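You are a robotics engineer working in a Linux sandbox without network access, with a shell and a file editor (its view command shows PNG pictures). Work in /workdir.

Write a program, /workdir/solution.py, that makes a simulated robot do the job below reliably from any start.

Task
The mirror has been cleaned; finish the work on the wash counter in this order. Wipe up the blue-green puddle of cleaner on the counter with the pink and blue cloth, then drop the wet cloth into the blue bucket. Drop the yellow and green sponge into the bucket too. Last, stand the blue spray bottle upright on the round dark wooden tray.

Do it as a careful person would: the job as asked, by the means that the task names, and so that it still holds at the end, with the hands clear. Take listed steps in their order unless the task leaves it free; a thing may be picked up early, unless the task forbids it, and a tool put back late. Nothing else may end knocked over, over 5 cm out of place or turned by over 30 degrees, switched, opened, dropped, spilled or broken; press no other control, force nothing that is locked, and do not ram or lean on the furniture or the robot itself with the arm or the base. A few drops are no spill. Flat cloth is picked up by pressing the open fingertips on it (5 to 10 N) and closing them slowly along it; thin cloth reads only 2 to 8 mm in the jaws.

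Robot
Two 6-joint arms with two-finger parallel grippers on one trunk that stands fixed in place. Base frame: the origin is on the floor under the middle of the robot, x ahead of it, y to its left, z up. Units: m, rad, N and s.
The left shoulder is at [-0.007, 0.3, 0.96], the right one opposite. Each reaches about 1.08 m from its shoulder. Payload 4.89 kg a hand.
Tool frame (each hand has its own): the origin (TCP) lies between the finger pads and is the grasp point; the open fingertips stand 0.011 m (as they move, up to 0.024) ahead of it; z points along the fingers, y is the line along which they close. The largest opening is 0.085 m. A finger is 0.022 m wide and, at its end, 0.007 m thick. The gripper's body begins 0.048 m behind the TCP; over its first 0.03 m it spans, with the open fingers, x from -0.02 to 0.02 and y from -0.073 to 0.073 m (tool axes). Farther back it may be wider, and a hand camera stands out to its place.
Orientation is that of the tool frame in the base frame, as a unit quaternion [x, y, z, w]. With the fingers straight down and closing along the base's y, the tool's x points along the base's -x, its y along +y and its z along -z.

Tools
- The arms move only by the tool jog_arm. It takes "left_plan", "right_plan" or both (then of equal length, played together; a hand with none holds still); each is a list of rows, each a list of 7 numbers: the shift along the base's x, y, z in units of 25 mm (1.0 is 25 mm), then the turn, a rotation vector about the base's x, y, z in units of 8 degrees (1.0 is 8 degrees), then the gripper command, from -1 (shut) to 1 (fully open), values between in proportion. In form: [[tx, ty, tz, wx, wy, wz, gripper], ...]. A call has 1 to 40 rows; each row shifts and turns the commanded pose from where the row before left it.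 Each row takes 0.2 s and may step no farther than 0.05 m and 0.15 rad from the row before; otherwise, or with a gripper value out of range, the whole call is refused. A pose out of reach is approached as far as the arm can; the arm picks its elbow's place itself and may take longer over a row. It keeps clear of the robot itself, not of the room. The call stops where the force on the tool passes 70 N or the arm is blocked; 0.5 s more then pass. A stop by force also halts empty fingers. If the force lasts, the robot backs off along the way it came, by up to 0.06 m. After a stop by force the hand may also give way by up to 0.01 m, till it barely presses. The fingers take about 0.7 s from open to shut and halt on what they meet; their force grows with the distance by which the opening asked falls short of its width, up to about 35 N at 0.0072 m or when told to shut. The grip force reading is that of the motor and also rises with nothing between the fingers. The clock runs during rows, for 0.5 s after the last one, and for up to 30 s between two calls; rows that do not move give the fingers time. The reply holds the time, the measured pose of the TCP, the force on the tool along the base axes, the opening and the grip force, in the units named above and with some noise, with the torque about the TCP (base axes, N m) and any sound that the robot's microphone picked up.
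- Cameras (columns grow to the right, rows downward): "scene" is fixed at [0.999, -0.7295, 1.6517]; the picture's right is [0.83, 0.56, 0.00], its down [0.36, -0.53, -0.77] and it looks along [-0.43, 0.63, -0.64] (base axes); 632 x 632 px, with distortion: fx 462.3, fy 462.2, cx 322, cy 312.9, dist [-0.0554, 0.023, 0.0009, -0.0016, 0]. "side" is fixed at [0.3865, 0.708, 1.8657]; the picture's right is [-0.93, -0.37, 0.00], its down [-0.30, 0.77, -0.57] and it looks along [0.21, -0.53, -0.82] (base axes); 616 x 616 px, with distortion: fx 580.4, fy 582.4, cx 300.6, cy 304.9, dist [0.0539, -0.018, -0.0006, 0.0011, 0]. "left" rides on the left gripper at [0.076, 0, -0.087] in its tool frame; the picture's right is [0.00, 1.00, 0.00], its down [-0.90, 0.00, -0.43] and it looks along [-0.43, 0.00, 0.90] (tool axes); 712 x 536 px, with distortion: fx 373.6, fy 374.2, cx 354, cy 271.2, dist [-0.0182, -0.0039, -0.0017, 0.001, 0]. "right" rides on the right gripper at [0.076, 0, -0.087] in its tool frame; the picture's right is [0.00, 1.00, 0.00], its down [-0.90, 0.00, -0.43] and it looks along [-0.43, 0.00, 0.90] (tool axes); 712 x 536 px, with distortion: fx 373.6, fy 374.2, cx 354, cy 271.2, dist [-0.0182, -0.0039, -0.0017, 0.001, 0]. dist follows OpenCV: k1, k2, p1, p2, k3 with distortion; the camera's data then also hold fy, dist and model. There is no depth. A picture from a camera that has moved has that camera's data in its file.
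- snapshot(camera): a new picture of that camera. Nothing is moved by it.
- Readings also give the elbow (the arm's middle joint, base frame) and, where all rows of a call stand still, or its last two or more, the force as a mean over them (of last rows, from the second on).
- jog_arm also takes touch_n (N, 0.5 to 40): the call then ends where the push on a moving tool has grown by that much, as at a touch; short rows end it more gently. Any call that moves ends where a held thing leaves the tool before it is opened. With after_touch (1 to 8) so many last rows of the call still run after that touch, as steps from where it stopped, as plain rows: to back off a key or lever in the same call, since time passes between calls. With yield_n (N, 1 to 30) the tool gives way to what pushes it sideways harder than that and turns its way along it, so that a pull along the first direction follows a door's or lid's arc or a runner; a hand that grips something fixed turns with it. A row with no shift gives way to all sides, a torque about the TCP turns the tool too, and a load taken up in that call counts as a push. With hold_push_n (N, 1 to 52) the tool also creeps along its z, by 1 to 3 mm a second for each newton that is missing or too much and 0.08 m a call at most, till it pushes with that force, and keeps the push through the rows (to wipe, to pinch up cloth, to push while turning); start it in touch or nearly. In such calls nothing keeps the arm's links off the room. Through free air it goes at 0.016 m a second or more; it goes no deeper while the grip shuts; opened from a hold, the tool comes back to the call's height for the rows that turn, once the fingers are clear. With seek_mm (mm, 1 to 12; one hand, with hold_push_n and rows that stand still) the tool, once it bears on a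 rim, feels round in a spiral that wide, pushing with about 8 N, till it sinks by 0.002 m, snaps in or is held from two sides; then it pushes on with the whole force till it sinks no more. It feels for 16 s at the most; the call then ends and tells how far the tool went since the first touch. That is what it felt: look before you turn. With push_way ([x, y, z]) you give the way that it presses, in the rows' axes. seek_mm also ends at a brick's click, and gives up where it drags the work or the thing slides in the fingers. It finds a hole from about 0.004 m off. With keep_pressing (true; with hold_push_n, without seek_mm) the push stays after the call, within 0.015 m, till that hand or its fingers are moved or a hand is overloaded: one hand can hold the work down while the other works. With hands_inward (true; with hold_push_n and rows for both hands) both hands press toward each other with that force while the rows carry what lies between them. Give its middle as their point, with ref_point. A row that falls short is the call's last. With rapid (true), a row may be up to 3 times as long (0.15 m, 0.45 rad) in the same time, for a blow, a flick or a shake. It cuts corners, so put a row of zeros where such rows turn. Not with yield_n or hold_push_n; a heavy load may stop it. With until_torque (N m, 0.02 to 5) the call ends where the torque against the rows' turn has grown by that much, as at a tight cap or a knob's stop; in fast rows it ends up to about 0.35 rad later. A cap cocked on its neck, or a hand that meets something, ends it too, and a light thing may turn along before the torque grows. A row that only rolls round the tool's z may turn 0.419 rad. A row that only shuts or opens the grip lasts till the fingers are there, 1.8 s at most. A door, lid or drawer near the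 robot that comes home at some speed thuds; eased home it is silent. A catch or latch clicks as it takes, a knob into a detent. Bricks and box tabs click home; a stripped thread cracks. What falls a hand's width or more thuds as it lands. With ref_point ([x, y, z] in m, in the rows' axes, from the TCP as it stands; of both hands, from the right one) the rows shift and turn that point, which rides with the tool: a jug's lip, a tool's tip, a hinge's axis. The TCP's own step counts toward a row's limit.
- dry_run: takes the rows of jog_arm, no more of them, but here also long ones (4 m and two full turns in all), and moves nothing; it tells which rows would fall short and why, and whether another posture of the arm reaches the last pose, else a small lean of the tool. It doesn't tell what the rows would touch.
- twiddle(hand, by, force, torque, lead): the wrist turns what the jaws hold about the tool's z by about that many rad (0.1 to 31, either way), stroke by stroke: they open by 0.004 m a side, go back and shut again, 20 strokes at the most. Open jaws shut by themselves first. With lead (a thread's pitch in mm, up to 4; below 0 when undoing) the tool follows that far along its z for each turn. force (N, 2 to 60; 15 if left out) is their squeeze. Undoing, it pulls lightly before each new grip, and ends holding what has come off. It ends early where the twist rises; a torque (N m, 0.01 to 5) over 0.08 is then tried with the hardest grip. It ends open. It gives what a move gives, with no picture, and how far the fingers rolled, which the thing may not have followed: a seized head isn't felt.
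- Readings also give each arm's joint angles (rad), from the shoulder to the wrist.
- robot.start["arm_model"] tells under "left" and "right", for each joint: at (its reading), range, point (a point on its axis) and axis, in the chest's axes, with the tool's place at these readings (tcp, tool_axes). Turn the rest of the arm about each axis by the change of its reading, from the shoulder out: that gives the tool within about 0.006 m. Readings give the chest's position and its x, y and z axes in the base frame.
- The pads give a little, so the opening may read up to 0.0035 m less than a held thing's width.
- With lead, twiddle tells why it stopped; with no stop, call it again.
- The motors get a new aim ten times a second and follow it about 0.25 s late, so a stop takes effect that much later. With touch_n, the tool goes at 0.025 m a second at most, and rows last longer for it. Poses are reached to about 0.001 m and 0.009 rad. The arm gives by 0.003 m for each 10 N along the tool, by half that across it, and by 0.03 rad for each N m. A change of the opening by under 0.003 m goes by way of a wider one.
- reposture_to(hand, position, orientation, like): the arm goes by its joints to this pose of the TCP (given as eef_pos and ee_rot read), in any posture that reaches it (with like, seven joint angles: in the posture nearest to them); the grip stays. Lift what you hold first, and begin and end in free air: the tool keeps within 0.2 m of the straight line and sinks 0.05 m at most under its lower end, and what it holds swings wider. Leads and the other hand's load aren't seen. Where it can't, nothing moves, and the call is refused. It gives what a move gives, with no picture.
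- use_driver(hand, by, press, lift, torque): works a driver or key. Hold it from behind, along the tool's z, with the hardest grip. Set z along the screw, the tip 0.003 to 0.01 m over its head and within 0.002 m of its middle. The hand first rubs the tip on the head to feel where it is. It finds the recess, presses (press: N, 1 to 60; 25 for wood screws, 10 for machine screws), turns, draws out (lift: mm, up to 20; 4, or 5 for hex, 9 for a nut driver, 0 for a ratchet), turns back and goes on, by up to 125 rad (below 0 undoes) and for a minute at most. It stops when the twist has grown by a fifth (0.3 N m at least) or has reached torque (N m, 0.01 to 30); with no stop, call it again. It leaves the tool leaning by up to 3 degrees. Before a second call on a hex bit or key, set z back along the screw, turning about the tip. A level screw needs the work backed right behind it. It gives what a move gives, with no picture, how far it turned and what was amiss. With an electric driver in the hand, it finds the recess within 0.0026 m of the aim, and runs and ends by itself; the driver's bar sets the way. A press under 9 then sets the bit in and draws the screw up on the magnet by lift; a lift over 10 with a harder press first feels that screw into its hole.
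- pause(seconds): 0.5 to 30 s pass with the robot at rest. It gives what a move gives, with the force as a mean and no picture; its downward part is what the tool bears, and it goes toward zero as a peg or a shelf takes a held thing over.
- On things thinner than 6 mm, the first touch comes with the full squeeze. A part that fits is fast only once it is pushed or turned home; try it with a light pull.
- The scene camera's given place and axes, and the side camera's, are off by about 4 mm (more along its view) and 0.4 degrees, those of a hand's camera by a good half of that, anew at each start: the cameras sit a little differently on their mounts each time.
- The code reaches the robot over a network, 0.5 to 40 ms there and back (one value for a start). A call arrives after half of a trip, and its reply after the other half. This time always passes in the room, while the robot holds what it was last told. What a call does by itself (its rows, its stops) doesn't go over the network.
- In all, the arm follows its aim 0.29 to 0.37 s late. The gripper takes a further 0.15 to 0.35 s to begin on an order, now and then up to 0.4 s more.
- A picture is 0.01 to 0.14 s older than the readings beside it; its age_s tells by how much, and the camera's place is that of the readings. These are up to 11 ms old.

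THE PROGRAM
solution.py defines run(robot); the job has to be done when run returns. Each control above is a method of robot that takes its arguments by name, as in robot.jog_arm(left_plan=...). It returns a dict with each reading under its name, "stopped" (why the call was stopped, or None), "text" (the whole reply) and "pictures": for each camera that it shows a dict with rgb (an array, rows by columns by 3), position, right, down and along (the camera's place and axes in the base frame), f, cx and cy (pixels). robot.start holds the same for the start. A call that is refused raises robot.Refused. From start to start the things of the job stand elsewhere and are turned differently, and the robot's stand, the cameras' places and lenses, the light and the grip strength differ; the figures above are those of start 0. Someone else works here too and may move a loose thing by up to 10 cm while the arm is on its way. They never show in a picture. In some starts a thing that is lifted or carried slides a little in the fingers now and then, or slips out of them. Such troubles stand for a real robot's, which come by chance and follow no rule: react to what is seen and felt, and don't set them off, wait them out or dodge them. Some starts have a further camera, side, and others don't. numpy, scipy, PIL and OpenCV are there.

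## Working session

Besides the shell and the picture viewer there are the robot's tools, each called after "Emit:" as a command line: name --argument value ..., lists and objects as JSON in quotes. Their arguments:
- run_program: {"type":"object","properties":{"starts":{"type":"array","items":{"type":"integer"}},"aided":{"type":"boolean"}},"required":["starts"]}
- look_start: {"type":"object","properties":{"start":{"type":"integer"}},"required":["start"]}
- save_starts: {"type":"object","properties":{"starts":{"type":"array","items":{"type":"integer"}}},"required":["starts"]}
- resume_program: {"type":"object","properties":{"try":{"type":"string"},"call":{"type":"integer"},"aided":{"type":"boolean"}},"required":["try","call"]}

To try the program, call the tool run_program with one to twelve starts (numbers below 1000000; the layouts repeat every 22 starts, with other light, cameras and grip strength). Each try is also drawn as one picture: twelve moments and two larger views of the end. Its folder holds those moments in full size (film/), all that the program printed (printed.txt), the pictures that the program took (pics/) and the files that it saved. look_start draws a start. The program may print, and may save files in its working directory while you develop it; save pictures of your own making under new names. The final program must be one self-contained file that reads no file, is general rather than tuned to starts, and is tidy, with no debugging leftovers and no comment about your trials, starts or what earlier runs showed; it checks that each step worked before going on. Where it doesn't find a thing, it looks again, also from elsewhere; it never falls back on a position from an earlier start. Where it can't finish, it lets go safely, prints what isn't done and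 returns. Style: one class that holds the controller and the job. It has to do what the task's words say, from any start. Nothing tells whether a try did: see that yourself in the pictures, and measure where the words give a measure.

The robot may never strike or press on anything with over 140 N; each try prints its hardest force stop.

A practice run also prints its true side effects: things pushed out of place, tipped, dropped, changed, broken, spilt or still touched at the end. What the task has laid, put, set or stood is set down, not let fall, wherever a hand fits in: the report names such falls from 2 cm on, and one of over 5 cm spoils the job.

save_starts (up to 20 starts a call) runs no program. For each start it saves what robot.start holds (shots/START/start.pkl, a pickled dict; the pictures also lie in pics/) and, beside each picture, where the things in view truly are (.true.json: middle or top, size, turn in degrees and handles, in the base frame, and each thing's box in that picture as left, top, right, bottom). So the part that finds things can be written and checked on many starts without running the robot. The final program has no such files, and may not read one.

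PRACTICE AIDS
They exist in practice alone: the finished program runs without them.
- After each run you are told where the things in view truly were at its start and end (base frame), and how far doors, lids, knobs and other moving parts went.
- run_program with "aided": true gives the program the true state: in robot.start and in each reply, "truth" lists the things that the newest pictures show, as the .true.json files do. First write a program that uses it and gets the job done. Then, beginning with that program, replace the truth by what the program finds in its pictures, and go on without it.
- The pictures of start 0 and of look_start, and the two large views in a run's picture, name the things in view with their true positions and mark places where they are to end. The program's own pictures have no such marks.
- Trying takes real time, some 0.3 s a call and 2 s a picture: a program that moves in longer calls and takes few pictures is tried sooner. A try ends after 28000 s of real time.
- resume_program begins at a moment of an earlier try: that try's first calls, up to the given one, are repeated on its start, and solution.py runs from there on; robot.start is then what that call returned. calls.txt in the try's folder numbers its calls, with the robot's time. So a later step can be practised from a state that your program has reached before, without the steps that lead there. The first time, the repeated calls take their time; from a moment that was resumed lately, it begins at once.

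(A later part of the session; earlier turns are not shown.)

Emit:
run_program --starts '[1,15,13,9,16,2]' --aided true

```text
start 1: the program crashed; ended at 80 s after 43 calls; force stops 0; side effects: cloth is still touched; picture: runs/008_start1/film.png
truly, at the start (base frame, m): cleaning cloth middle [0.886, -0.146, 0.818]; bucket middle [0.603, 0.409, 0.932], turned 20.0 degrees; sponge middle [0.507, -0.04, 0.816]; glass cleaner spray middle [0.64, -0.225, 0.935], turned -6.0 degrees; round tray top [0.892, -0.145, 0.805], turned -90.0 degrees; glass cleaner spray trigger middle [0.604, -0.221, 1.025], turned to -0.0 degrees (shut 0.0, open 20.0); bucket handle middle [0.649, 0.284, 1.038], turned to 93.0 degrees (shut 93.0, open -93.0)
truly, at the end (base frame, m): cleaning cloth middle [0.676, 0.069, 0.953]; bucket middle [0.603, 0.409, 0.932], turned 20.0 degrees; sponge middle [0.507, -0.04, 0.816]; glass cleaner spray middle [0.64, -0.225, 0.935], turned -6.0 degrees; round tray top [0.892, -0.145, 0.805], turned -90.0 degrees; bucket handle middle [0.649, 0.284, 1.038], turned to 93.0 degrees (shut 93.0, open -93.0); glass cleaner spray trigger middle [0.604, -0.221, 1.025], turned to -0.0 degrees (shut 0.0, open 20.0); round tray middle [0.892, -0.145, 0.815], turned -90.0 degrees
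truly, parts that move: glass cleaner spray trigger turns from 0 (shut) to 20 (open) degrees: -0 at the start, -0 to -0 on the way, -0 at the end; bucket handle turns from 93 (shut) to -93 (open) degrees: 93 at the start, 93 to 93 on the way, 93 at the end; amenity box lid turns from 0 (shut) to 100 (open) degrees: -0 at the start, -0 to -0 on the way, -0 at the end; basin stopper slides from 0 (shut) to 13 (open) mm: 13 at the start, 13 to 13 on the way, 13 at the end; towel ring turns from 0 (shut) to 100 (open) degrees: 0 at the start, 0 to 0 on the way, 0 at the end
30s) [0.6929, -0.0725, 0.866] F=[0.3, -0.1, -0.4] T=[-0.01, 0.06, -0.06] w=0.0106   
#35 r13 t=66.8 (55s) [0.692, -0.0747, 0.8356] F=[-1.0, -0.6, 0.7] T=[0.03, 0.06, -0.01] w=0.0106 {'touch_n': 3} stopped in row 9 (right hand): the force on the tool changed by as much as was asked; the commanded pose now lies on the row's lin 
#36 r11 t=69.7 (63s) [0.5947, 0.0371, 0.834] F=[1.7, -1.7, 4.2] T=[-0.07, 0.04, -0.04] w=0.0106 {'hold_push_n': 5}  
#37 r5 t=71.3 (34s) [0.5933, 0.0364, 0.9333] F=[0.1, 0.6, 0.2] T=[-0.01, 0.07, -0.02] w=0.0106   
    posture [ 0.672  0.081  0.973 -1.236  0.642  0.162] 0.049
#38 r6 t=73.4 (31s) [0.6725, 0.0809, 0.9718] F=[0.2, -0.2, -0.4] T=[-0.05, 0.07, -0.09] w=0.0106   
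  TRUE#39 cleaning cloth [0.677 0.069 0.953] yaw None tilt None
  TRUE#39 round tray [ 0.892 -0.145  0.805] yaw -90.0 tilt None
  TRUE#39 round tray [ 0.892 -0.145  0.815] yaw -90.0 tilt 0
  TRUE#40 round tray [ 0.892 -0.145  0.805] yaw -90.0 tilt None
  TRUE#40 round tray [ 0.892 -0.145  0.815] yaw -90.0 tilt 0
  TRUE#41 round tray [ 0.892 -0.145  0.805] yaw -90.0 tilt None
  TRUE#41 round tray [ 0.892 -0.145  0.815] yaw -90.0 tilt 0
  TRUE#42 round tray [ 0.892 -0.145  0.805] yaw -90.0 tilt None
  TRUE#42 round tray [ 0.892 -0.145  0.815] yaw -90.0 tilt 0
    bottle [ 0.642 -0.228  6.179] 0.68
    tray [ 0.886 -0.146  0.   ] 0.75
    bucket [0.602 0.41  0.   ] 0.99
    sponge [ 0.511 -0.039  2.055] 0.85
    wet left 0  seen 1.0
#43 l14 t=79.7 (82s) [0.3411, 0.4998, 1.4207] F=[-0.8, -0.4, 0.4] T=[0.01, -0.01, 0.01] w=0.085   
    posture [ 0.592  0.39   1.064 -2.614 -0.589 -0.342] 0.025
Traceback (most recent call last):
  File "solution.py", line 746, in run
    j=WashCounterJob(Logged(robot)); j.survey(); j.wipe_up(); j.drop_in_bucket(); j.take_sponge(); j.drop_in_bucket(); j.travel(LEFT_WATCH,hand='left'); j.stand_bottle()
                                                              ~~~~~~~~~~~~~~~~^^
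  File "solution.py", line 654, in drop_in_bucket
    self.travel(plan()[0])
    ~~~~~~~~~~~^^^^^^^^^^^
  File "solution.py", line 252, in travel
    corners = self.route(goal, touching, hand, upright)
  File "solution.py", line 216, in route
    raise RuntimeError("there is no clear way for the arm")
RuntimeError: there is no clear way for the arm

start 15: the program ran to its end; ended at 166 s after 86 calls; force stops 0; side effects: glass spray tipped; picture: runs/008_start15/film.png
truly, at the start (base frame, m): cleaning cloth middle [0.902, -0.184, 0.817]; bucket middle [0.657, 0.372, 0.932], turned -133.0 degrees; sponge middle [0.569, -0.314, 0.816]; glass cleaner spray middle [0.638, -0.201, 0.935], turned -6.0 degrees; round tray top [0.902, -0.19, 0.805], turned 179.0 degrees; glass cleaner spray trigger middle [0.602, -0.197, 1.025], turned to -0.0 degrees (shut 0.0, open 20.0)
truly, at the end (base frame, m): cleaning cloth middle [0.639, 0.401, 0.818]; bucket middle [0.657, 0.372, 0.932], turned -133.0 degrees; sponge middle [0.714, 0.391, 0.839]; glass cleaner spray middle [0.638, -0.414, 0.828], turned -24.0 degrees; round tray top [0.902, -0.19, 0.805], turned 179.0 degrees; round tray middle [0.902, -0.19, 0.815], turned 179.0 degrees; amenity box lid middle [1.188, -0.21, 0.859], turned to -0.0 degrees (shut 0.0, open 100.0); shower cap sachet middle [1.156, -0.144, 0.808]; cotton buds sachet middle [1.159, -0.28, 0.808]; amenity box middle [1.195, -0.21, 0.828], turned -90.0 degrees
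truly, parts that move: glass cleaner spray trigger turns from 0 (shut) to 20 (open) degrees: -0 at the start, -0 to -0 on the way, -0 at the end; amenity box lid turns from 0 (shut) to 100 (open) degrees: -0 at the start, -0 to -0 on the way, -0 at the end; basin stopper slides from 0 (shut) to 13 (open) mm: 13 at the start, 13 to 13 on the way, 13 at the end; towel ring turns from 0 (shut) to 100 (open) degrees: 0 at the start, 0 to 0 on the way, 0 at the end; bucket handle turns from 93 (shut) to -93 (open) degrees: 93 at the start, 93 to 93 on the way, 93 at the end
.   ] 0.91
    bucket [0.507 0.233 0.   ] 0.0
    posture [ 0.901 -0.185  1.106 -2.111 -0.269  0.   ] 0.035
#70 r12 t=142.3 (7s) [0.6183, -0.2079, 1.0564] F=[-0.2, 0.0, -0.1] T=[-0.03, -0.02, -0.03] w=0.085 {'touch_n': 3}  
  TRUE#71 round tray [ 0.902 -0.19   0.805] yaw 179.0 tilt None
  TRUE#71 round tray [ 0.902 -0.19   0.815] yaw 179.0 tilt 0
    bottle [ 0.637 -0.247  1.896] 0.0
    tray [ 0.902 -0.188  0.   ] 0.99
    bucket [0.507 0.233 0.   ] 0.0
#72 r7 t=146.5 (8s) [0.6184, -0.2079, 1.0565] F=[0.6, 0.9, 0.6] T=[0.01, 0.0, -0.02] w=0.0   
#73 r4 t=148.0 (4s) [0.6186, -0.2073, 1.0999] F=[-0.2, 0.1, 1.1] T=[0.01, -0.03, 0.02] w=0.0   
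  TRUE#74 round tray [ 0.902 -0.19   0.805] yaw 179.0 tilt None
  TRUE#74 round tray [ 0.902 -0.19   0.815] yaw 179.0 tilt 0
  TRUE#75 round tray [ 0.902 -0.19   0.805] yaw 179.0 tilt None
  TRUE#75 round tray [ 0.902 -0.19   0.815] yaw 179.0 tilt 0
  TRUE#76 round tray [ 0.902 -0.19   0.805] yaw 179.0 tilt None
  TRUE#76 round tray [ 0.902 -0.19   0.815] yaw 179.0 tilt 0
    tray [ 0.901 -0.192  0.   ] 0.82
    bucket [0.651 0.37  0.   ] 0.95
#77 r27 t=155.2 (16s) [0.9021, -0.1927, 1.1016] F=[-0.5, -0.2, 0.1] T=[0.01, 0.03, -0.01] w=0.0   
  TRUE#78 round tray [ 0.902 -0.19   0.805] yaw 179.0 tilt None
  TRUE#78 round tray [ 0.902 -0.19   0.815] yaw 179.0 tilt 0
  TRUE#79 round tray [ 0.902 -0.19   0.805] yaw 179.0 tilt None
  TRUE#79 round tray [ 0.902 -0.19   0.815] yaw 179.0 tilt 0
  TRUE#80 round tray [ 0.902 -0.19   0.805] yaw 179.0 tilt None
  TRUE#80 round tray [ 0.902 -0.19   0.815] yaw 179.0 tilt 0
    tray [ 0.905 -0.189  0.   ] 0.81
    bucket [0.648 0.37  0.   ] 0.95
#81 r16 t=160.0 (11s) [0.901, -0.1918, 1.0406] F=[1.4, -0.9, -0.4] T=[0.02, -0.02, 0.01] w=0.0 {'touch_n': 3}  
#82 r7 t=163.3 (7s) [0.901, -0.1918, 1.0405] F=[-0.1, -0.8, -0.8] T=[0.01, 0.0, 0.01] w=0.0848   
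#83 r6 t=165.3 (3s) [0.8887, -0.2151, 1.1374] F=[-0.6, 0.0, -0.3] T=[0.02, 0.0, -0.01] w=0.0848   
  TRUE#84 round tray [ 0.902 -0.19   0.805] yaw 179.0 tilt None
  TRUE#84 round tray [ 0.902 -0.19   0.815] yaw 179.0 tilt 0
  TRUE#85 round tray [ 0.902 -0.19   0.805] yaw 179.0 tilt None
  TRUE#85 round tray [ 0.902 -0.19   0.815] yaw 179.0 tilt 0
  TRUE#86 round tray [ 0.902 -0.19   0.805] yaw 179.0 tilt None
  TRUE#86 round tray [ 0.902 -0.19   0.815] yaw 179.0 tilt 0
    bottle [ 0.77  -0.248  4.065] 0.0
    tray [ 0.905 -0.189  0.   ] 0.82
    bucket [0.649 0.37  0.   ] 0.95

start 13: the program ran to its end; ended at 186 s after 96 calls; force stops 0; side effects: none; picture: runs/008_start13/film.png
truly, at the start (base frame, m): cleaning cloth middle [0.836, -0.146, 0.818]; bucket middle [0.589, 0.188, 0.932], turned -174.0 degrees; sponge middle [0.449, -0.273, 0.816]; glass cleaner spray middle [0.583, -0.168, 0.935], turned 152.0 degrees; round tray top [0.842, -0.145, 0.805], turned -90.0 degrees; glass cleaner spray trigger middle [0.616, -0.186, 1.025], turned to -0.0 degrees (shut 0.0, open 20.0); bucket handle middle [0.575, 0.32, 1.038], turned to 93.0 degrees (shut 93.0, open -93.0)
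truly, at the end (base frame, m): cleaning cloth middle [0.596, 0.18, 0.817]; bucket middle [0.589, 0.188, 0.932], turned -174.0 degrees; sponge middle [0.586, 0.191, 0.849]; glass cleaner spray middle [0.847, -0.149, 0.94], turned 152.0 degrees; round tray top [0.842, -0.145, 0.805], turned -90.0 degrees; glass cleaner spray trigger middle [0.88, -0.167, 1.03], turned to -0.0 degrees (shut 0.0, open 20.0); round tray middle [0.842, -0.145, 0.815], turned -90.0 degrees; amenity box lid middle [1.088, -0.16, 0.859], turned to -0.0 degrees (shut 0.0, open 100.0); shower cap sachet middle [1.056, -0.094, 0.808]; cotton buds sachet middle [1.059, -0.23, 0.808]; amenity box middle [1.095, -0.16, 0.828], turned -90.0 degrees
truly, parts that move: glass cleaner spray trigger turns from 0 (shut) to 20 (open) degrees: -0 at the start, -0 to -0 on the way, -0 at the end; bucket handle turns from 93 (shut) to -93 (open) degrees: 93 at the start, 93 to 93 on the way, 93 at the end; amenity box lid turns from 0 (shut) to 100 (open) degrees: -0 at the start, -0 to -0 on the way, -0 at the end; basin stopper slides from 0 (shut) to 13 (open) mm: 13 at the start, 13 to 13 on the way, 13 at the end; towel ring turns from 0 (shut) to 100 (open) degrees: 0 at the start, 0 to 0 on the way, 0 at the end
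0
    bucket [0.52  0.132 0.   ] 0.0
    bottle [ 0.576 -0.166  2.649] 0.0
    tray [ 0.843 -0.146  0.   ] 0.67
#82 r7 t=171.0 (7s) [0.5812, -0.167, 1.056] F=[-0.5, 0.4, 0.6] T=[0.02, -0.01, 0.03] w=0.024   
#83 r4 t=172.5 (6s) [0.5809, -0.167, 1.1004] F=[0.4, 0.2, -7.5] T=[0.02, -0.04, 0.0] w=0.024   
  TRUE#84 glass cleaner spray [ 0.583 -0.168  0.979] yaw 152.0 tilt 0
  TRUE#84 round tray [ 0.842 -0.145  0.805] yaw -90.0 tilt None
  TRUE#84 round tray [ 0.842 -0.145  0.815] yaw -90.0 tilt 0
  TRUE#85 round tray [ 0.842 -0.145  0.805] yaw -90.0 tilt None
  TRUE#85 round tray [ 0.842 -0.145  0.815] yaw -90.0 tilt 0
  TRUE#86 round tray [ 0.842 -0.145  0.805] yaw -90.0 tilt None
  TRUE#86 round tray [ 0.842 -0.145  0.815] yaw -90.0 tilt 0
    bucket [0.589 0.182 0.   ] 0.99
    tray [ 0.844 -0.149  0.   ] 0.86
#87 r15 t=176.7 (13s) [0.8448, -0.1492, 1.1008] F=[0.1, 0.3, -8.8] T=[-0.03, -0.01, 0.01] w=0.024   
  TRUE#88 glass cleaner spray [ 0.847 -0.15   0.98 ] yaw 152.0 tilt 0
  TRUE#88 round tray [ 0.842 -0.145  0.805] yaw -90.0 tilt None
  TRUE#88 round tray [ 0.842 -0.145  0.815] yaw -90.0 tilt 0
  TRUE#89 round tray [ 0.842 -0.145  0.805] yaw -90.0 tilt None
  TRUE#89 round tray [ 0.842 -0.145  0.815] yaw -90.0 tilt 0
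  TRUE#90 round tray [ 0.842 -0.145  0.805] yaw -90.0 tilt None
  TRUE#90 round tray [ 0.842 -0.145  0.815] yaw -90.0 tilt 0
    bucket [0.589 0.183 0.   ] 1.0
    tray [ 0.844 -0.148  0.   ] 0.9
#91 r16 t=180.4 (9s) [0.8449, -0.1488, 1.0609] F=[0.1, -0.1, -7.4] T=[0.01, -0.02, 0.01] w=0.024 {'touch_n': 3} stopped in row 13 (right hand): the force on the tool changed by as much as was asked; the commanded pose now lies on the row's li 
#92 r7 t=183.7 (7s) [0.8444, -0.1493, 1.0606] F=[0.2, 0.2, 0.4] T=[-0.03, -0.04, -0.04] w=0.0852   
#93 r6 t=185.6 (5s) [0.8346, -0.1446, 1.1603] F=[0.0, 0.4, 0.3] T=[-0.01, -0.03, -0.01] w=0.0852   
  TRUE#94 glass cleaner spray [ 0.847 -0.149  0.94 ] yaw 152.0 tilt 0
  TRUE#94 round tray [ 0.842 -0.145  0.805] yaw -90.0 tilt None
  TRUE#94 round tray [ 0.842 -0.145  0.815] yaw -90.0 tilt 0
  TRUE#95 round tray [ 0.842 -0.145  0.805] yaw -90.0 tilt None
  TRUE#95 round tray [ 0.842 -0.145  0.815] yaw -90.0 tilt 0
  TRUE#96 round tray [ 0.842 -0.145  0.805] yaw -90.0 tilt None
  TRUE#96 round tray [ 0.842 -0.145  0.815] yaw -90.0 tilt 0
    bucket [0.588 0.183 0.   ] 1.0
    bottle [ 0.845 -0.15   2.66 ] 0.78
    tray [ 0.842 -0.148  0.   ] 0.91

start 9: the program ran to its end; ended at 164 s after 96 calls; force stops 0; side effects: sponge on the floor; picture: runs/008_start9/film.png
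truly, at the start (base frame, m): cleaning cloth middle [0.88, -0.11, 0.817]; bucket middle [0.593, 0.341, 0.932], turned -95.0 degrees; sponge middle [0.644, -0.171, 0.816]; glass cleaner spray middle [0.656, -0.296, 0.935], turned 131.0 degrees; round tray top [0.88, -0.116, 0.805], turned 179.0 degrees; bucket handle middle [0.461, 0.352, 1.038], turned to 93.0 degrees (shut 93.0, open -93.0)
truly, at the end (base frame, m): cleaning cloth middle [0.595, 0.313, 0.818]; bucket middle [0.593, 0.341, 0.932], turned -95.0 degrees; sponge middle [0.416, -0.278, 0.016]; glass cleaner spray middle [0.888, -0.118, 0.94], turned 157.0 degrees; round tray top [0.88, -0.116, 0.805], turned 179.0 degrees; glass cleaner spray trigger middle [0.922, -0.132, 1.03], turned to -0.0 degrees (shut 0.0, open 20.0); round tray middle [0.88, -0.116, 0.815], turned 179.0 degrees; amenity box lid middle [1.138, -0.16, 0.859], turned to -0.0 degrees (shut 0.0, open 100.0); shower cap sachet middle [1.106, -0.094, 0.808]; bucket handle middle [0.461, 0.352, 1.038], turned to 93.0 degrees (shut 93.0, open -93.0); cotton buds sachet middle [1.109, -0.23, 0.808]; amenity box middle [1.145, -0.16, 0.828], turned -90.0 degrees
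truly, parts that move: bucket handle turns from 93 (shut) to -93 (open) degrees: 93 at the start, 93 to 93 on the way, 93 at the end; glass cleaner spray trigger turns from 0 (shut) to 20 (open) degrees: -0 at the start, -0 to -0 on the way, -0 at the end; amenity box lid turns from 0 (shut) to 100 (open) degrees: -0 at the start, -0 to -0 on the way, -0 at the end; basin stopper slides from 0 (shut) to 13 (open) mm: 13 at the start, 13 to 13 on the way, 13 at the end; towel ring turns from 0 (shut) to 100 (open) degrees: 0 at the start, 0 to 0 on the way, 0 at the end
  bottle [ 0.648 -0.284  2.188] 0.0
    tray [ 0.882 -0.115  0.   ] 0.96
    bucket [0.449 0.197 0.   ] 0.0
#82 r7 t=147.9 (8s) [0.6543, -0.2913, 1.0556] F=[-0.1, 0.4, 0.0] T=[-0.01, -0.05, 0.0] w=0.0244   
#83 r4 t=149.3 (4s) [0.6537, -0.2924, 1.1005] F=[0.6, -0.2, -7.7] T=[0.01, 0.03, 0.0] w=0.0244   
  TRUE#84 glass cleaner spray [ 0.656 -0.297  0.98 ] yaw 131.0 tilt 1
  TRUE#84 round tray [ 0.88  -0.116  0.805] yaw 179.0 tilt None
  TRUE#84 round tray [ 0.88  -0.116  0.815] yaw 179.0 tilt 0
  TRUE#85 round tray [ 0.88  -0.116  0.805] yaw 179.0 tilt None
  TRUE#85 round tray [ 0.88  -0.116  0.815] yaw 179.0 tilt 0
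  TRUE#86 round tray [ 0.88  -0.116  0.805] yaw 179.0 tilt None
  TRUE#86 round tray [ 0.88  -0.116  0.815] yaw 179.0 tilt 0
    tray [ 0.881 -0.118  0.   ] 0.8
    bucket [0.586 0.337 0.   ] 0.96
#87 r22 t=155.1 (14s) [0.8809, -0.1162, 1.0998] F=[-1.1, 0.0, -7.7] T=[0.01, 0.02, -0.02] w=0.0244   
  TRUE#88 glass cleaner spray [ 0.886 -0.117  0.972] yaw 157.0 tilt 0
  TRUE#88 round tray [ 0.88  -0.116  0.805] yaw 179.0 tilt None
  TRUE#88 round tray [ 0.88  -0.116  0.815] yaw 179.0 tilt 0
  TRUE#89 round tray [ 0.88  -0.116  0.805] yaw 179.0 tilt None
  TRUE#89 round tray [ 0.88  -0.116  0.815] yaw 179.0 tilt 0
  TRUE#90 round tray [ 0.88  -0.116  0.805] yaw 179.0 tilt None
  TRUE#90 round tray [ 0.88  -0.116  0.815] yaw 179.0 tilt 0
    tray [ 0.878 -0.115  0.   ] 0.81
    bucket [0.586 0.337 0.   ] 0.96
#91 r16 t=158.4 (8s) [0.8818, -0.1164, 1.0682] F=[1.1, 0.0, -5.5] T=[-0.04, 0.03, 0.01] w=0.0244 {'touch_n': 3} stopped in row 11 (right hand): the force on the tool changed by as much as was asked; the commanded pose now lies on the row's li 
#92 r7 t=161.7 (5s) [0.8819, -0.1165, 1.0678] F=[0.5, 0.1, 0.0] T=[0.01, 0.0, -0.02] w=0.0852   
#93 r6 t=163.5 (4s) [0.8581, -0.1081, 1.1587] F=[0.3, -0.6, 0.3] T=[0.04, 0.01, -0.02] w=0.0852   
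  TRUE#94 glass cleaner spray [ 0.888 -0.118  0.94 ] yaw 157.0 tilt 0
  TRUE#94 round tray [ 0.88  -0.116  0.805] yaw 179.0 tilt None
  TRUE#94 round tray [ 0.88  -0.116  0.815] yaw 179.0 tilt 0
  TRUE#95 round tray [ 0.88  -0.116  0.805] yaw 179.0 tilt None
  TRUE#95 round tray [ 0.88  -0.116  0.815] yaw 179.0 tilt 0
  TRUE#96 round tray [ 0.88  -0.116  0.805] yaw 179.0 tilt None
  TRUE#96 round tray [ 0.88  -0.116  0.815] yaw 179.0 tilt 0
    bottle [ 0.887 -0.117  2.737] 0.68
    tray [ 0.88  -0.115  0.   ] 0.81
    bucket [0.591 0.337 0.   ] 0.96

start 16: the program ran to its end; ended at 177 s after 97 calls; force stops 0; side effects: none; picture: runs/008_start16/film.png
truly, at the start (base frame, m): cleaning cloth middle [0.886, -0.279, 0.817]; bucket middle [0.664, 0.318, 0.932], turned -62.0 degrees; sponge middle [0.55, -0.172, 0.816]; glass cleaner spray middle [0.554, -0.299, 0.935], turned -113.0 degrees; round tray top [0.892, -0.279, 0.805], turned -89.0 degrees; bucket handle middle [0.547, 0.256, 1.038], turned to 93.0 degrees (shut 93.0, open -93.0); glass cleaner spray trigger middle [0.568, -0.265, 1.025], turned to -0.0 degrees (shut 0.0, open 20.0)
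truly, at the end (base frame, m): cleaning cloth middle [0.654, 0.316, 0.816]; bucket middle [0.664, 0.318, 0.932], turned -62.0 degrees; sponge middle [0.633, 0.363, 0.83]; glass cleaner spray middle [0.898, -0.284, 0.94], turned -117.0 degrees; round tray top [0.892, -0.279, 0.805], turned -89.0 degrees; glass cleaner spray trigger middle [0.914, -0.251, 1.03], turned to -0.0 degrees (shut 0.0, open 20.0); round tray middle [0.892, -0.279, 0.815], turned -89.0 degrees; amenity box lid middle [1.188, -0.21, 0.859], turned to -0.0 degrees (shut 0.0, open 100.0); bucket handle middle [0.547, 0.256, 1.038], turned to 93.0 degrees (shut 93.0, open -93.0); cotton buds sachet middle [1.159, -0.28, 0.808]
truly, parts that move: bucket handle turns from 93 (shut) to -93 (open) degrees: 93 at the start, 93 to 93 on the way, 93 at the end; glass cleaner spray trigger turns from 0 (shut) to 20 (open) degrees: -0 at the start, -0 to -0 on the way, -0 at the end; amenity box lid turns from 0 (shut) to 100 (open) degrees: -0 at the start, -0 to -0 on the way, -0 at the end; towel ring turns from 0 (shut) to 100 (open) degrees: 0 at the start, 0 to 0 on the way, 0 at the end
bucket [0.523 0.17  0.   ] 0.0
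    tray [ 0.89  -0.275  0.   ] 1.0
    bottle [ 0.417 -0.447  0.808] 0.0
#83 r7 t=161.2 (7s) [0.5513, -0.3004, 1.0571] F=[0.8, -1.4, -0.6] T=[-0.03, -0.05, -0.02] w=0.0241   
#84 r4 t=162.6 (6s) [0.552, -0.2996, 1.101] F=[-0.4, -0.3, -8.1] T=[0.01, 0.01, 0.02] w=0.0241   
  TRUE#85 glass cleaner spray [ 0.553 -0.297  0.979] yaw -114.0 tilt 0
  TRUE#85 round tray [ 0.892 -0.279  0.805] yaw -89.0 tilt None
  TRUE#85 round tray [ 0.892 -0.279  0.815] yaw -89.0 tilt 0
  TRUE#86 round tray [ 0.892 -0.279  0.805] yaw -89.0 tilt None
  TRUE#86 round tray [ 0.892 -0.279  0.815] yaw -89.0 tilt 0
  TRUE#87 round tray [ 0.892 -0.279  0.805] yaw -89.0 tilt None
  TRUE#87 round tray [ 0.892 -0.279  0.815] yaw -89.0 tilt 0
    bucket [0.662 0.311 0.   ] 0.99
    tray [ 0.896 -0.286  0.   ] 0.85
#88 r19 t=167.8 (13s) [0.8966, -0.285, 1.1013] F=[0.1, -0.6, -8.1] T=[0.0, 0.01, 0.04] w=0.0241   
  TRUE#89 glass cleaner spray [ 0.898 -0.282  0.979] yaw -117.0 tilt 0
  TRUE#89 round tray [ 0.892 -0.279  0.805] yaw -89.0 tilt None
  TRUE#89 round tray [ 0.892 -0.279  0.815] yaw -89.0 tilt 0
  TRUE#90 round tray [ 0.892 -0.279  0.805] yaw -89.0 tilt None
  TRUE#90 round tray [ 0.892 -0.279  0.815] yaw -89.0 tilt 0
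  TRUE#91 round tray [ 0.892 -0.279  0.805] yaw -89.0 tilt None
  TRUE#91 round tray [ 0.892 -0.279  0.815] yaw -89.0 tilt 0
    bucket [0.661 0.311 0.   ] 0.99
    tray [ 0.893 -0.284  0.   ] 0.86
#92 r16 t=171.7 (9s) [0.8967, -0.2863, 1.0618] F=[-0.1, 0.2, -7.6] T=[0.0, 0.01, 0.01] w=0.0241 {'touch_n': 3} stopped in row 13 (right hand): the force on the tool changed by as much as was asked; the commanded pose now lies on the row's li 
#93 r7 t=174.9 (6s) [0.8969, -0.2862, 1.0623] F=[0.0, 0.6, 0.9] T=[-0.03, 0.02, -0.01] w=0.0849   
#94 r6 t=176.8 (4s) [0.8875, -0.3013, 1.1536] F=[0.0, -0.2, 0.0] T=[0.01, 0.0, 0.02] w=0.0849   
  TRUE#95 glass cleaner spray [ 0.898 -0.284  0.94 ] yaw -117.0 tilt 0
  TRUE#95 round tray [ 0.892 -0.279  0.805] yaw -89.0 tilt None
  TRUE#95 round tray [ 0.892 -0.279  0.815] yaw -89.0 tilt 0
  TRUE#96 round tray [ 0.892 -0.279  0.805] yaw -89.0 tilt None
  TRUE#96 round tray [ 0.892 -0.279  0.815] yaw -89.0 tilt 0
  TRUE#97 round tray [ 0.892 -0.279  0.805] yaw -89.0 tilt None
  TRUE#97 round tray [ 0.892 -0.279  0.815] yaw -89.0 tilt 0
    bucket [0.661 0.311 0.   ] 0.98
    tray [ 0.894 -0.285  0.   ] 0.82
    bottle [ 0.895 -0.286  4.249] 0.63

start 2: the program ran to its end; ended at 157 s after 86 calls; force stops 0; side effects: none; picture: runs/008_start2/film.png
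truly, at the start (base frame, m): cleaning cloth middle [0.886, -0.195, 0.818]; bucket middle [0.627, 0.246, 0.932], turned -29.0 degrees; sponge middle [0.534, -0.309, 0.816]; glass cleaner spray middle [0.63, -0.307, 0.935], turned -90.0 degrees; round tray top [0.892, -0.195, 0.805], turned -90.0 degrees; bucket handle middle [0.563, 0.13, 1.038], turned to 93.0 degrees (shut 93.0, open -93.0); glass cleaner spray trigger middle [0.63, -0.271, 1.025], turned to -0.0 degrees (shut 0.0, open 20.0)
truly, at the end (base frame, m): cleaning cloth middle [0.62, 0.215, 0.816]; bucket middle [0.627, 0.246, 0.932], turned -29.0 degrees; sponge middle [0.587, 0.272, 0.833]; glass cleaner spray middle [0.896, -0.192, 0.94], turned -121.0 degrees; round tray top [0.892, -0.195, 0.805], turned -90.0 degrees; glass cleaner spray trigger middle [0.915, -0.16, 1.03], turned to -0.0 degrees (shut 0.0, open 20.0); round tray middle [0.892, -0.195, 0.815], turned -90.0 degrees; amenity box lid middle [1.138, -0.21, 0.859], turned to -0.0 degrees (shut 0.0, open 100.0); shower cap sachet middle [1.106, -0.144, 0.808]; cotton buds sachet middle [1.109, -0.28, 0.808]; bucket handle middle [0.563, 0.13, 1.038], turned to 93.0 degrees (shut 93.0, open -93.0); amenity box middle [1.145, -0.21, 0.828], turned -90.0 degrees
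truly, parts that move: bucket handle turns from 93 (shut) to -93 (open) degrees: 93 at the start, 93 to 93 on the way, 93 at the end; glass cleaner spray trigger turns from 0 (shut) to 20 (open) degrees: -0 at the start, -0 to -0 on the way, -0 at the end; amenity box lid turns from 0 (shut) to 100 (open) degrees: -0 at the start, -0 to -0 on the way, -0 at the end; towel ring turns from 0 (shut) to 100 (open) degrees: 0 at the start, 0 to 0 on the way, 0 at the end
  bottle [ 0.788 -0.459  5.097] 0.0
    tray [ 0.892 -0.195  0.   ] 1.0
    bucket [0.484 0.105 0.   ] 0.0
#72 r7 t=140.1 (7s) [0.63, -0.3105, 1.0568] F=[0.3, -0.3, 0.5] T=[-0.01, 0.01, -0.03] w=0.0241   
#73 r4 t=141.6 (4s) [0.63, -0.31, 1.1003] F=[0.3, 0.1, -8.3] T=[-0.04, 0.01, 0.03] w=0.0241   
  TRUE#74 glass cleaner spray [ 0.63  -0.307  0.979] yaw -90.0 tilt 0
  TRUE#74 round tray [ 0.892 -0.195  0.805] yaw -90.0 tilt None
  TRUE#74 round tray [ 0.892 -0.195  0.815] yaw -90.0 tilt 0
  TRUE#75 round tray [ 0.892 -0.195  0.805] yaw -90.0 tilt None
  TRUE#75 round tray [ 0.892 -0.195  0.815] yaw -90.0 tilt 0
  TRUE#76 round tray [ 0.892 -0.195  0.805] yaw -90.0 tilt None
  TRUE#76 round tray [ 0.892 -0.195  0.815] yaw -90.0 tilt 0
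    tray [ 0.892 -0.195  0.   ] 0.92
    bucket [0.623 0.248 0.   ] 0.93
#77 r23 t=147.7 (15s) [0.8928, -0.1937, 1.1013] F=[-1.2, 0.1, -8.2] T=[-0.04, 0.03, -0.02] w=0.0241   
  TRUE#78 glass cleaner spray [ 0.895 -0.191  0.98 ] yaw -121.0 tilt 0
  TRUE#78 round tray [ 0.892 -0.195  0.805] yaw -90.0 tilt None
  TRUE#78 round tray [ 0.892 -0.195  0.815] yaw -90.0 tilt 0
  TRUE#79 round tray [ 0.892 -0.195  0.805] yaw -90.0 tilt None
  TRUE#79 round tray [ 0.892 -0.195  0.815] yaw -90.0 tilt 0
  TRUE#80 round tray [ 0.892 -0.195  0.805] yaw -90.0 tilt None
  TRUE#80 round tray [ 0.892 -0.195  0.815] yaw -90.0 tilt 0
    tray [ 0.893 -0.195  0.   ] 0.93
    bucket [0.623 0.247 0.   ] 0.92
#81 r16 t=151.5 (10s) [0.8936, -0.1938, 1.0617] F=[-0.2, 0.8, -7.9] T=[0.02, 0.01, 0.0] w=0.0241 {'touch_n': 3} stopped in row 13 (right hand): the force on the tool changed by as much as was asked; the commanded pose now lies on the row's li 
#82 r7 t=154.8 (7s) [0.8926, -0.1945, 1.0625] F=[-0.4, 0.1, -0.1] T=[-0.02, -0.02, 0.01] w=0.0852   
#83 r6 t=156.6 (4s) [0.8819, -0.2156, 1.1593] F=[-0.5, 0.5, 0.2] T=[0.02, 0.0, 0.0] w=0.0852   
  TRUE#84 glass cleaner spray [ 0.896 -0.192  0.94 ] yaw -121.0 tilt 0
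  TRUE#84 round tray [ 0.892 -0.195  0.805] yaw -90.0 tilt None
  TRUE#84 round tray [ 0.892 -0.195  0.815] yaw -90.0 tilt 0
  TRUE#85 round tray [ 0.892 -0.195  0.805] yaw -90.0 tilt None
  TRUE#85 round tray [ 0.892 -0.195  0.815] yaw -90.0 tilt 0
  TRUE#86 round tray [ 0.892 -0.195  0.805] yaw -90.0 tilt None
  TRUE#86 round tray [ 0.892 -0.195  0.815] yaw -90.0 tilt 0
    bottle [ 0.895 -0.193  4.172] 0.76
    tray [ 0.892 -0.194  0.   ] 0.94
    bucket [0.623 0.246 0.   ] 0.93
```

```bash
cd /workdir; grep -v "round tray\|^$" runs/008_start15/printed.txt | cut -c1-170 | sed 's/stopped in row \([0-9]*\) (right hand): the force.*/TOUCH \1/' | sed -n 1,200p | grep -v "^    \(tray\|bucket\)" | head -110
```

```text
#1 l9 t=2.6 (3s) [0.3794, 0.1399, 1.4189] F=[-0.7, 0.0, 0.7] T=[-0.01, 0.04, 0.01] w=0.085   
#2 r9 t=5.1 (3s) [0.4806, -0.1994, 1.4204] F=[0.2, -0.7, -0.7] T=[0.01, -0.05, 0.04] w=0.0854   
  TRUE#3 cleaning cloth [ 0.902 -0.184  0.817] yaw None tilt None
  TRUE#3 bucket [0.657 0.372 0.932] yaw -133.0 tilt 0
  TRUE#3 sponge [ 0.569 -0.314  0.816] yaw None tilt None
  TRUE#3 glass cleaner spray [ 0.638 -0.201  0.935] yaw -6.0 tilt 0
    bottle [ 0.634 -0.199  6.182] 0.7822363009672595
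    sponge [ 0.563 -0.31   2.182] 0.9232963915235677
    puddle [ 0.675 -0.099  0.8  ] 1799 cloth [ 0.895 -0.18   0.82 ]
    posture [ 0.895 -0.18   0.82  -0.002  0.056  0.   ] 0.03
#5 r19 t=11.5 (8s) [0.8883, -0.1811, 0.9692] F=[0.7, -0.8, 0.8] T=[0.0, -0.03, 0.04] w=0.0854   
  TRUE#6 shower cap sachet [ 1.156 -0.144  0.808] yaw None tilt None
  TRUE#6 amenity box lid [ 1.188 -0.21   0.859] yaw None tilt None
  TRUE#6 cotton buds sachet [ 1.159 -0.28   0.808] yaw None tilt None
  TRUE#6 amenity box [ 1.195 -0.21   0.828] yaw -90.0 tilt 0
  TRUE#6 dental kit sachet [ 1.217 -0.216  0.81 ] yaw None tilt None
  TRUE#6 comb sachet [ 1.232 -0.238  0.807] yaw None tilt None
  TRUE#6 shoe mitt sachet [ 1.257 -0.15   0.81 ] yaw None tilt None
  TRUE#6 cotton pads sachet [ 1.264 -0.279  0.809] yaw None tilt None
    bottle [ 0.635 -0.203  6.099] 0.8
    sponge [ 0.562 -0.31   2.186] 0.89
    cloth [ 0.897 -0.181  0.82 ]
    posture [ 0.897 -0.181  0.82   0.008  0.056  0.   ] 0.033
#9 r6 t=15.6 (4s) [0.8957, -0.1797, 0.8668] F=[0.1, 0.2, 0.4] T=[0.01, 0.02, 0.01] w=0.0854   
#10 r14 t=18.5 (13s) [0.898, -0.1816, 0.8229] F=[-0.4, 1.2, 1.9] T=[-0.12, 0.03, -0.01] w=0.0854 {'touch_n': 4} TOUCH 12
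#11 r12 t=23.2 (42s) [0.8979, -0.1815, 0.8358] F=[-0.4, -1.4, 5.6] T=[-0.08, 0.02, 0.01] w=0.0092 {'hold_push_n': 6}  
#12 r7 t=25.3 (23s) [0.8897, -0.1809, 0.9665] F=[-0.1, -0.2, 0.0] T=[0.01, 0.01, -0.01] w=0.0092   
    posture [ 0.682 -0.053  0.825 -2.412 -0.356  0.916] 0.01
    path [[0.677, -0.132], [0.641, -0.063], [0.661, -0.056], [0.698, -0.141], [0.705, -0.14], [0.682, -0.053]]
#13 r34 t=34.0 (85s) [0.6797, -0.1311, 0.9245] F=[0.2, 0.2, -0.6] T=[-0.02, 0.13, 0.1] w=0.009   
#14 r4 t=35.5 (18s) [0.6757, -0.1329, 0.8655] F=[0.3, 0.4, -0.8] T=[0.0, 0.11, 0.04] w=0.009   
#15 r13 t=37.8 (44s) [0.6767, -0.1331, 0.835] F=[0.3, -1.0, 3.0] T=[-0.06, 0.01, 0.02] w=0.009 {'touch_n': 3} TOUCH 9
#16 r21 t=42.8 (96s) [0.6817, -0.0531, 0.8311] F=[0.3, -1.1, 6.0] T=[-0.11, 0.07, 0.03] w=0.009 {'hold_push_n': 5}  
#17 r5 t=44.5 (21s) [0.6806, -0.0506, 0.9313] F=[0.2, -0.7, 0.0] T=[0.01, 0.1, 0.1] w=0.009   
    posture [ 0.838  0.032  1.009 -2.412 -0.346  0.914] 0.049
#18 r14 t=48.7 (37s) [0.8371, 0.0305, 1.0074] F=[-0.2, -0.6, -0.3] T=[0.05, 0.07, 0.07] w=0.009   
  TRUE#19 cleaning cloth [0.852 0.026 0.983] yaw None tilt None
    bottle [ 0.634 -0.202 -0.086] 0.7
    sponge [ 0.565 -0.311  2.241] 0.89
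    wet left 194 [ 0.657 -0.042  0.8  ] seen 1.0
    posture [ 0.633 -0.053  0.825 -2.253  0.1    0.671] 0.03
    path [[0.62, -0.08], [0.687, -0.033], [0.679, -0.021], [0.633, -0.053]]
#23 r18 t=57.1 (64s) [0.6213, -0.082, 0.924] F=[-0.1, 0.2, 0.0] T=[-0.01, -0.12, -0.07] w=0.009   
#24 r3 t=58.5 (13s) [0.6198, -0.0788, 0.865] F=[0.4, -0.8, -0.3] T=[-0.02, -0.12, -0.06] w=0.009   
#25 r13 t=61.0 (128s) [0.6197, -0.0778, 0.8334] F=[-0.1, -0.5, 1.9] T=[-0.07, -0.15, -0.1] w=0.009 {'touch_n': 3} TOUCH 10
#26 r11 t=63.9 (82s) [0.6344, -0.0528, 0.8312] F=[1.7, 1.5, 4.9] T=[-0.08, -0.17, -0.02] w=0.009 {'hold_push_n': 5}  
#27 r5 t=65.7 (36s) [0.6332, -0.0534, 0.9291] F=[0.6, 0.5, 0.1] T=[-0.03, -0.1, -0.04] w=0.009   
    posture [ 0.757 -0.03   1.004 -2.254  0.096  0.668] 0.084
#28 r7 t=68.0 (36s) [0.7589, -0.0319, 1.0043] F=[0.3, 0.0, 0.4] T=[-0.01, -0.12, -0.02] w=0.009   
  TRUE#29 cleaning cloth [ 0.763 -0.038  0.974] yaw None tilt None
    bottle [ 0.634 -0.204 -0.281] 0.72
    sponge [ 0.563 -0.311  2.181] 0.88
    wet left 0  seen 1.0
#33 l14 t=73.5 (74s) [0.3406, 0.499, 1.4208] F=[-0.2, 0.3, 0.3] T=[-0.06, 0.01, 0.02] w=0.085   
    posture [ 0.636  0.356  1.067 -1.979 -0.639  0.184] 0.026
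#34 r23 t=79.7 (95s) [0.6366, 0.3581, 1.1746] F=[1.0, -0.5, -0.6] T=[-0.04, -0.09, 0.02] w=0.0085   
  TRUE#35 cleaning cloth [0.639 0.371 1.144] yaw None tilt None
    bottle [ 0.618 -0.208  1.922] 0.66
    sponge [ 0.561 -0.306  2.199] 0.85
    posture [ 0.636  0.359  1.07  -1.97  -0.645  0.202] 0.028
#37 r7 t=83.3 (45s) [0.6335, 0.3563, 1.0685] F=[-0.3, 0.5, -0.9] T=[-0.06, -0.06, 0.03] w=0.0085   
#38 r3 t=85.4 (23s) [0.6337, 0.3563, 1.0681] F=[-0.7, 0.3, 0.6] T=[0.0, 0.03, 0.02] w=0.0852   
#39 r5 t=87.2 (6s) [0.6371, 0.3605, 1.1743] F=[-1.3, -0.4, -0.5] T=[0.02, 0.02, -0.01] w=0.0852   
  TRUE#40 cleaning cloth [0.639 0.402 0.818] yaw None tilt None
    posture [ 0.563 -0.31   0.826 -0.96  -0.4    0.045] 0.012
#44 r30 t=94.6 (20s) [0.5877, -0.3599, 0.9571] F=[-0.2, 0.1, -0.4] T=[0.04, -0.03, 0.0] w=0.0852   
  TRUE#45 sponge [ 0.564 -0.317  0.816] yaw None tilt None
  TRUE#45 glass cleaner spray [ 0.638 -0.414  0.828] yaw -24.0 tilt 91
  TRUE#45 towel ring [ 0.46 -0.25  0.67] yaw None tilt None
    bottle [ 0.63  -0.342  4.673] 0.0
    sponge [ 0.562 -0.313  2.242] 0.97
    posture [ 0.562 -0.313  0.826 -0.899 -0.371  0.045] 0.011
#47 r6 t=97.7 (5s) [0.571, -0.3282, 0.8739] F=[0.3, 1.0, 0.6] T=[-0.02, 0.03, 0.0] w=0.0852   
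    bottle [ 0.654 -0.348  3.867] 0.0
    sponge [ 0.562 -0.313  2.267] 1.0
    posture [ 0.562 -0.313  0.826 -0.874 -0.356  0.045] 0.01
#49 r12 t=101.7 (12s) [0.5631, -0.3136, 0.8254] F=[0.4, -0.4, 0.0] T=[-0.01, 0.02, 0.02] w=0.0852 {'touch_n': 4}  
#51 r3 t=105.5 (23s) [0.5645, -0.3139, 0.8284] F=[0.9, 1.2, 9.1] T=[0.04, -0.02, 0.01] w=0.0225   
#52 r8 t=107.8 (21s) [0.5863, -0.354, 0.9549] F=[-0.2, 0.9, 0.5] T=[0.0, 0.04, 0.0] w=0.0216   
#53 l1 t=108.8 (10s) [0.3413, 0.5009, 1.42] F=[-0.3, -0.6, -0.1] T=[0.01, 0.03, 0.05] w=0.085   
    posture [ 0.64   0.349  1.056 -1.356 -0.51   0.425] 0.025
#54 r31 t=116.3 (56s) [0.6401, 0.3478, 1.174] F=[0.5, 0.2, -0.3] T=[-0.01, 0.01, 0.0] w=0.0216   
  TRUE#55 sponge [0.648 0.351 1.156] yaw None tilt None
    bottle [ 0.527 -0.173  5.686] 0.0
    posture [ 0.644  0.368  1.067 -1.399 -0.533  0.494] 0.026
#57 r8 t=119.6 (23s) [0.6432, 0.3677, 1.0661] F=[-1.1, -0.6, 0.0] T=[-0.02, 0.01, 0.0] w=0.0216   
#58 r3 t=121.9 (24s) [0.6431, 0.3678, 1.0659] F=[1.1, -0.3, 1.1] T=[0.04, 0.04, -0.02] w=0.085   ['heard: thud']
#59 r5 t=123.6 (5s) [0.6448, 0.3683, 1.1753] F=[0.6, 0.4, 0.1] T=[-0.02, -0.01, 0.01] w=0.085   
  TRUE#60 sponge [0.714 0.391 0.839] yaw None tilt None
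#64 l14 t=127.7 (7s) [0.3786, 0.14, 1.4198] F=[0.0, -0.2, -0.1] T=[0.01, 0.02, -0.06] w=0.085   
    posture [ 0.904 -0.205  1.106 -2.118 -0.266  0.   ] 0.035
#65 r22 t=133.6 (11s) [0.6318, -0.2417, 1.1904] F=[0.3, 0.8, 0.2] T=[0.0, 0.0, -0.01] w=0.085   
    bottle [ 0.639 -0.353  1.543] 0.0
    posture [ 0.901 -0.185  1.106 -2.123 -0.266  0.   ] 0.035
#68 r5 t=137.7 (7s) [0.622, -0.2212, 1.1098] F=[0.4, 0.1, 0.5] T=[-0.04, 0.02, 0.02] w=0.085   
    bottle [ 0.642 -0.315  1.371] 0.0
    posture [ 0.901 -0.185  1.106 -2.111 -0.269  0.   ] 0.035
#70 r12 t=142.3 (7s) [0.6183, -0.2079, 1.0564] F=[-0.2, 0.0, -0.1] T=[-0.03, -0.02, -0.03] w=0.085 {'touch_n': 3}  
    bottle [ 0.637 -0.247  1.896] 0.0
#72 r7 t=146.5 (8s) [0.6184, -0.2079, 1.0565] F=[0.6, 0.9, 0.6] T=[0.01, 0.0, -0.02] w=0.0   
#73 r4 t=148.0 (4s) [0.6186, -0.2073, 1.0999] F=[-0.2, 0.1, 1.1] T=[0.01, -0.03, 0.02] w=0.0   
#77 r27 t=155.2 (16s) [0.9021, -0.1927, 1.1016] F=[-0.5, -0.2, 0.1] T=[0.01, 0.03, -0.01] w=0.0   
#81 r16 t=160.0 (11s) [0.901, -0.1918, 1.0406] F=[1.4, -0.9, -0.4] T=[0.02, -0.02, 0.01] w=0.0 {'touch_n': 3}  
#82 r7 t=163.3 (7s) [0.901, -0.1918, 1.0405] F=[-0.1, -0.8, -0.8] T=[0.01, 0.0, 0.01] w=0.0848   
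#83 r6 t=165.3 (3s) [0.8887, -0.2151, 1.1374] F=[-0.6, 0.0, -0.3] T=[0.02, 0.0, -0.01] w=0.0848   
    bottle [ 0.77  -0.248  4.065] 0.0
```

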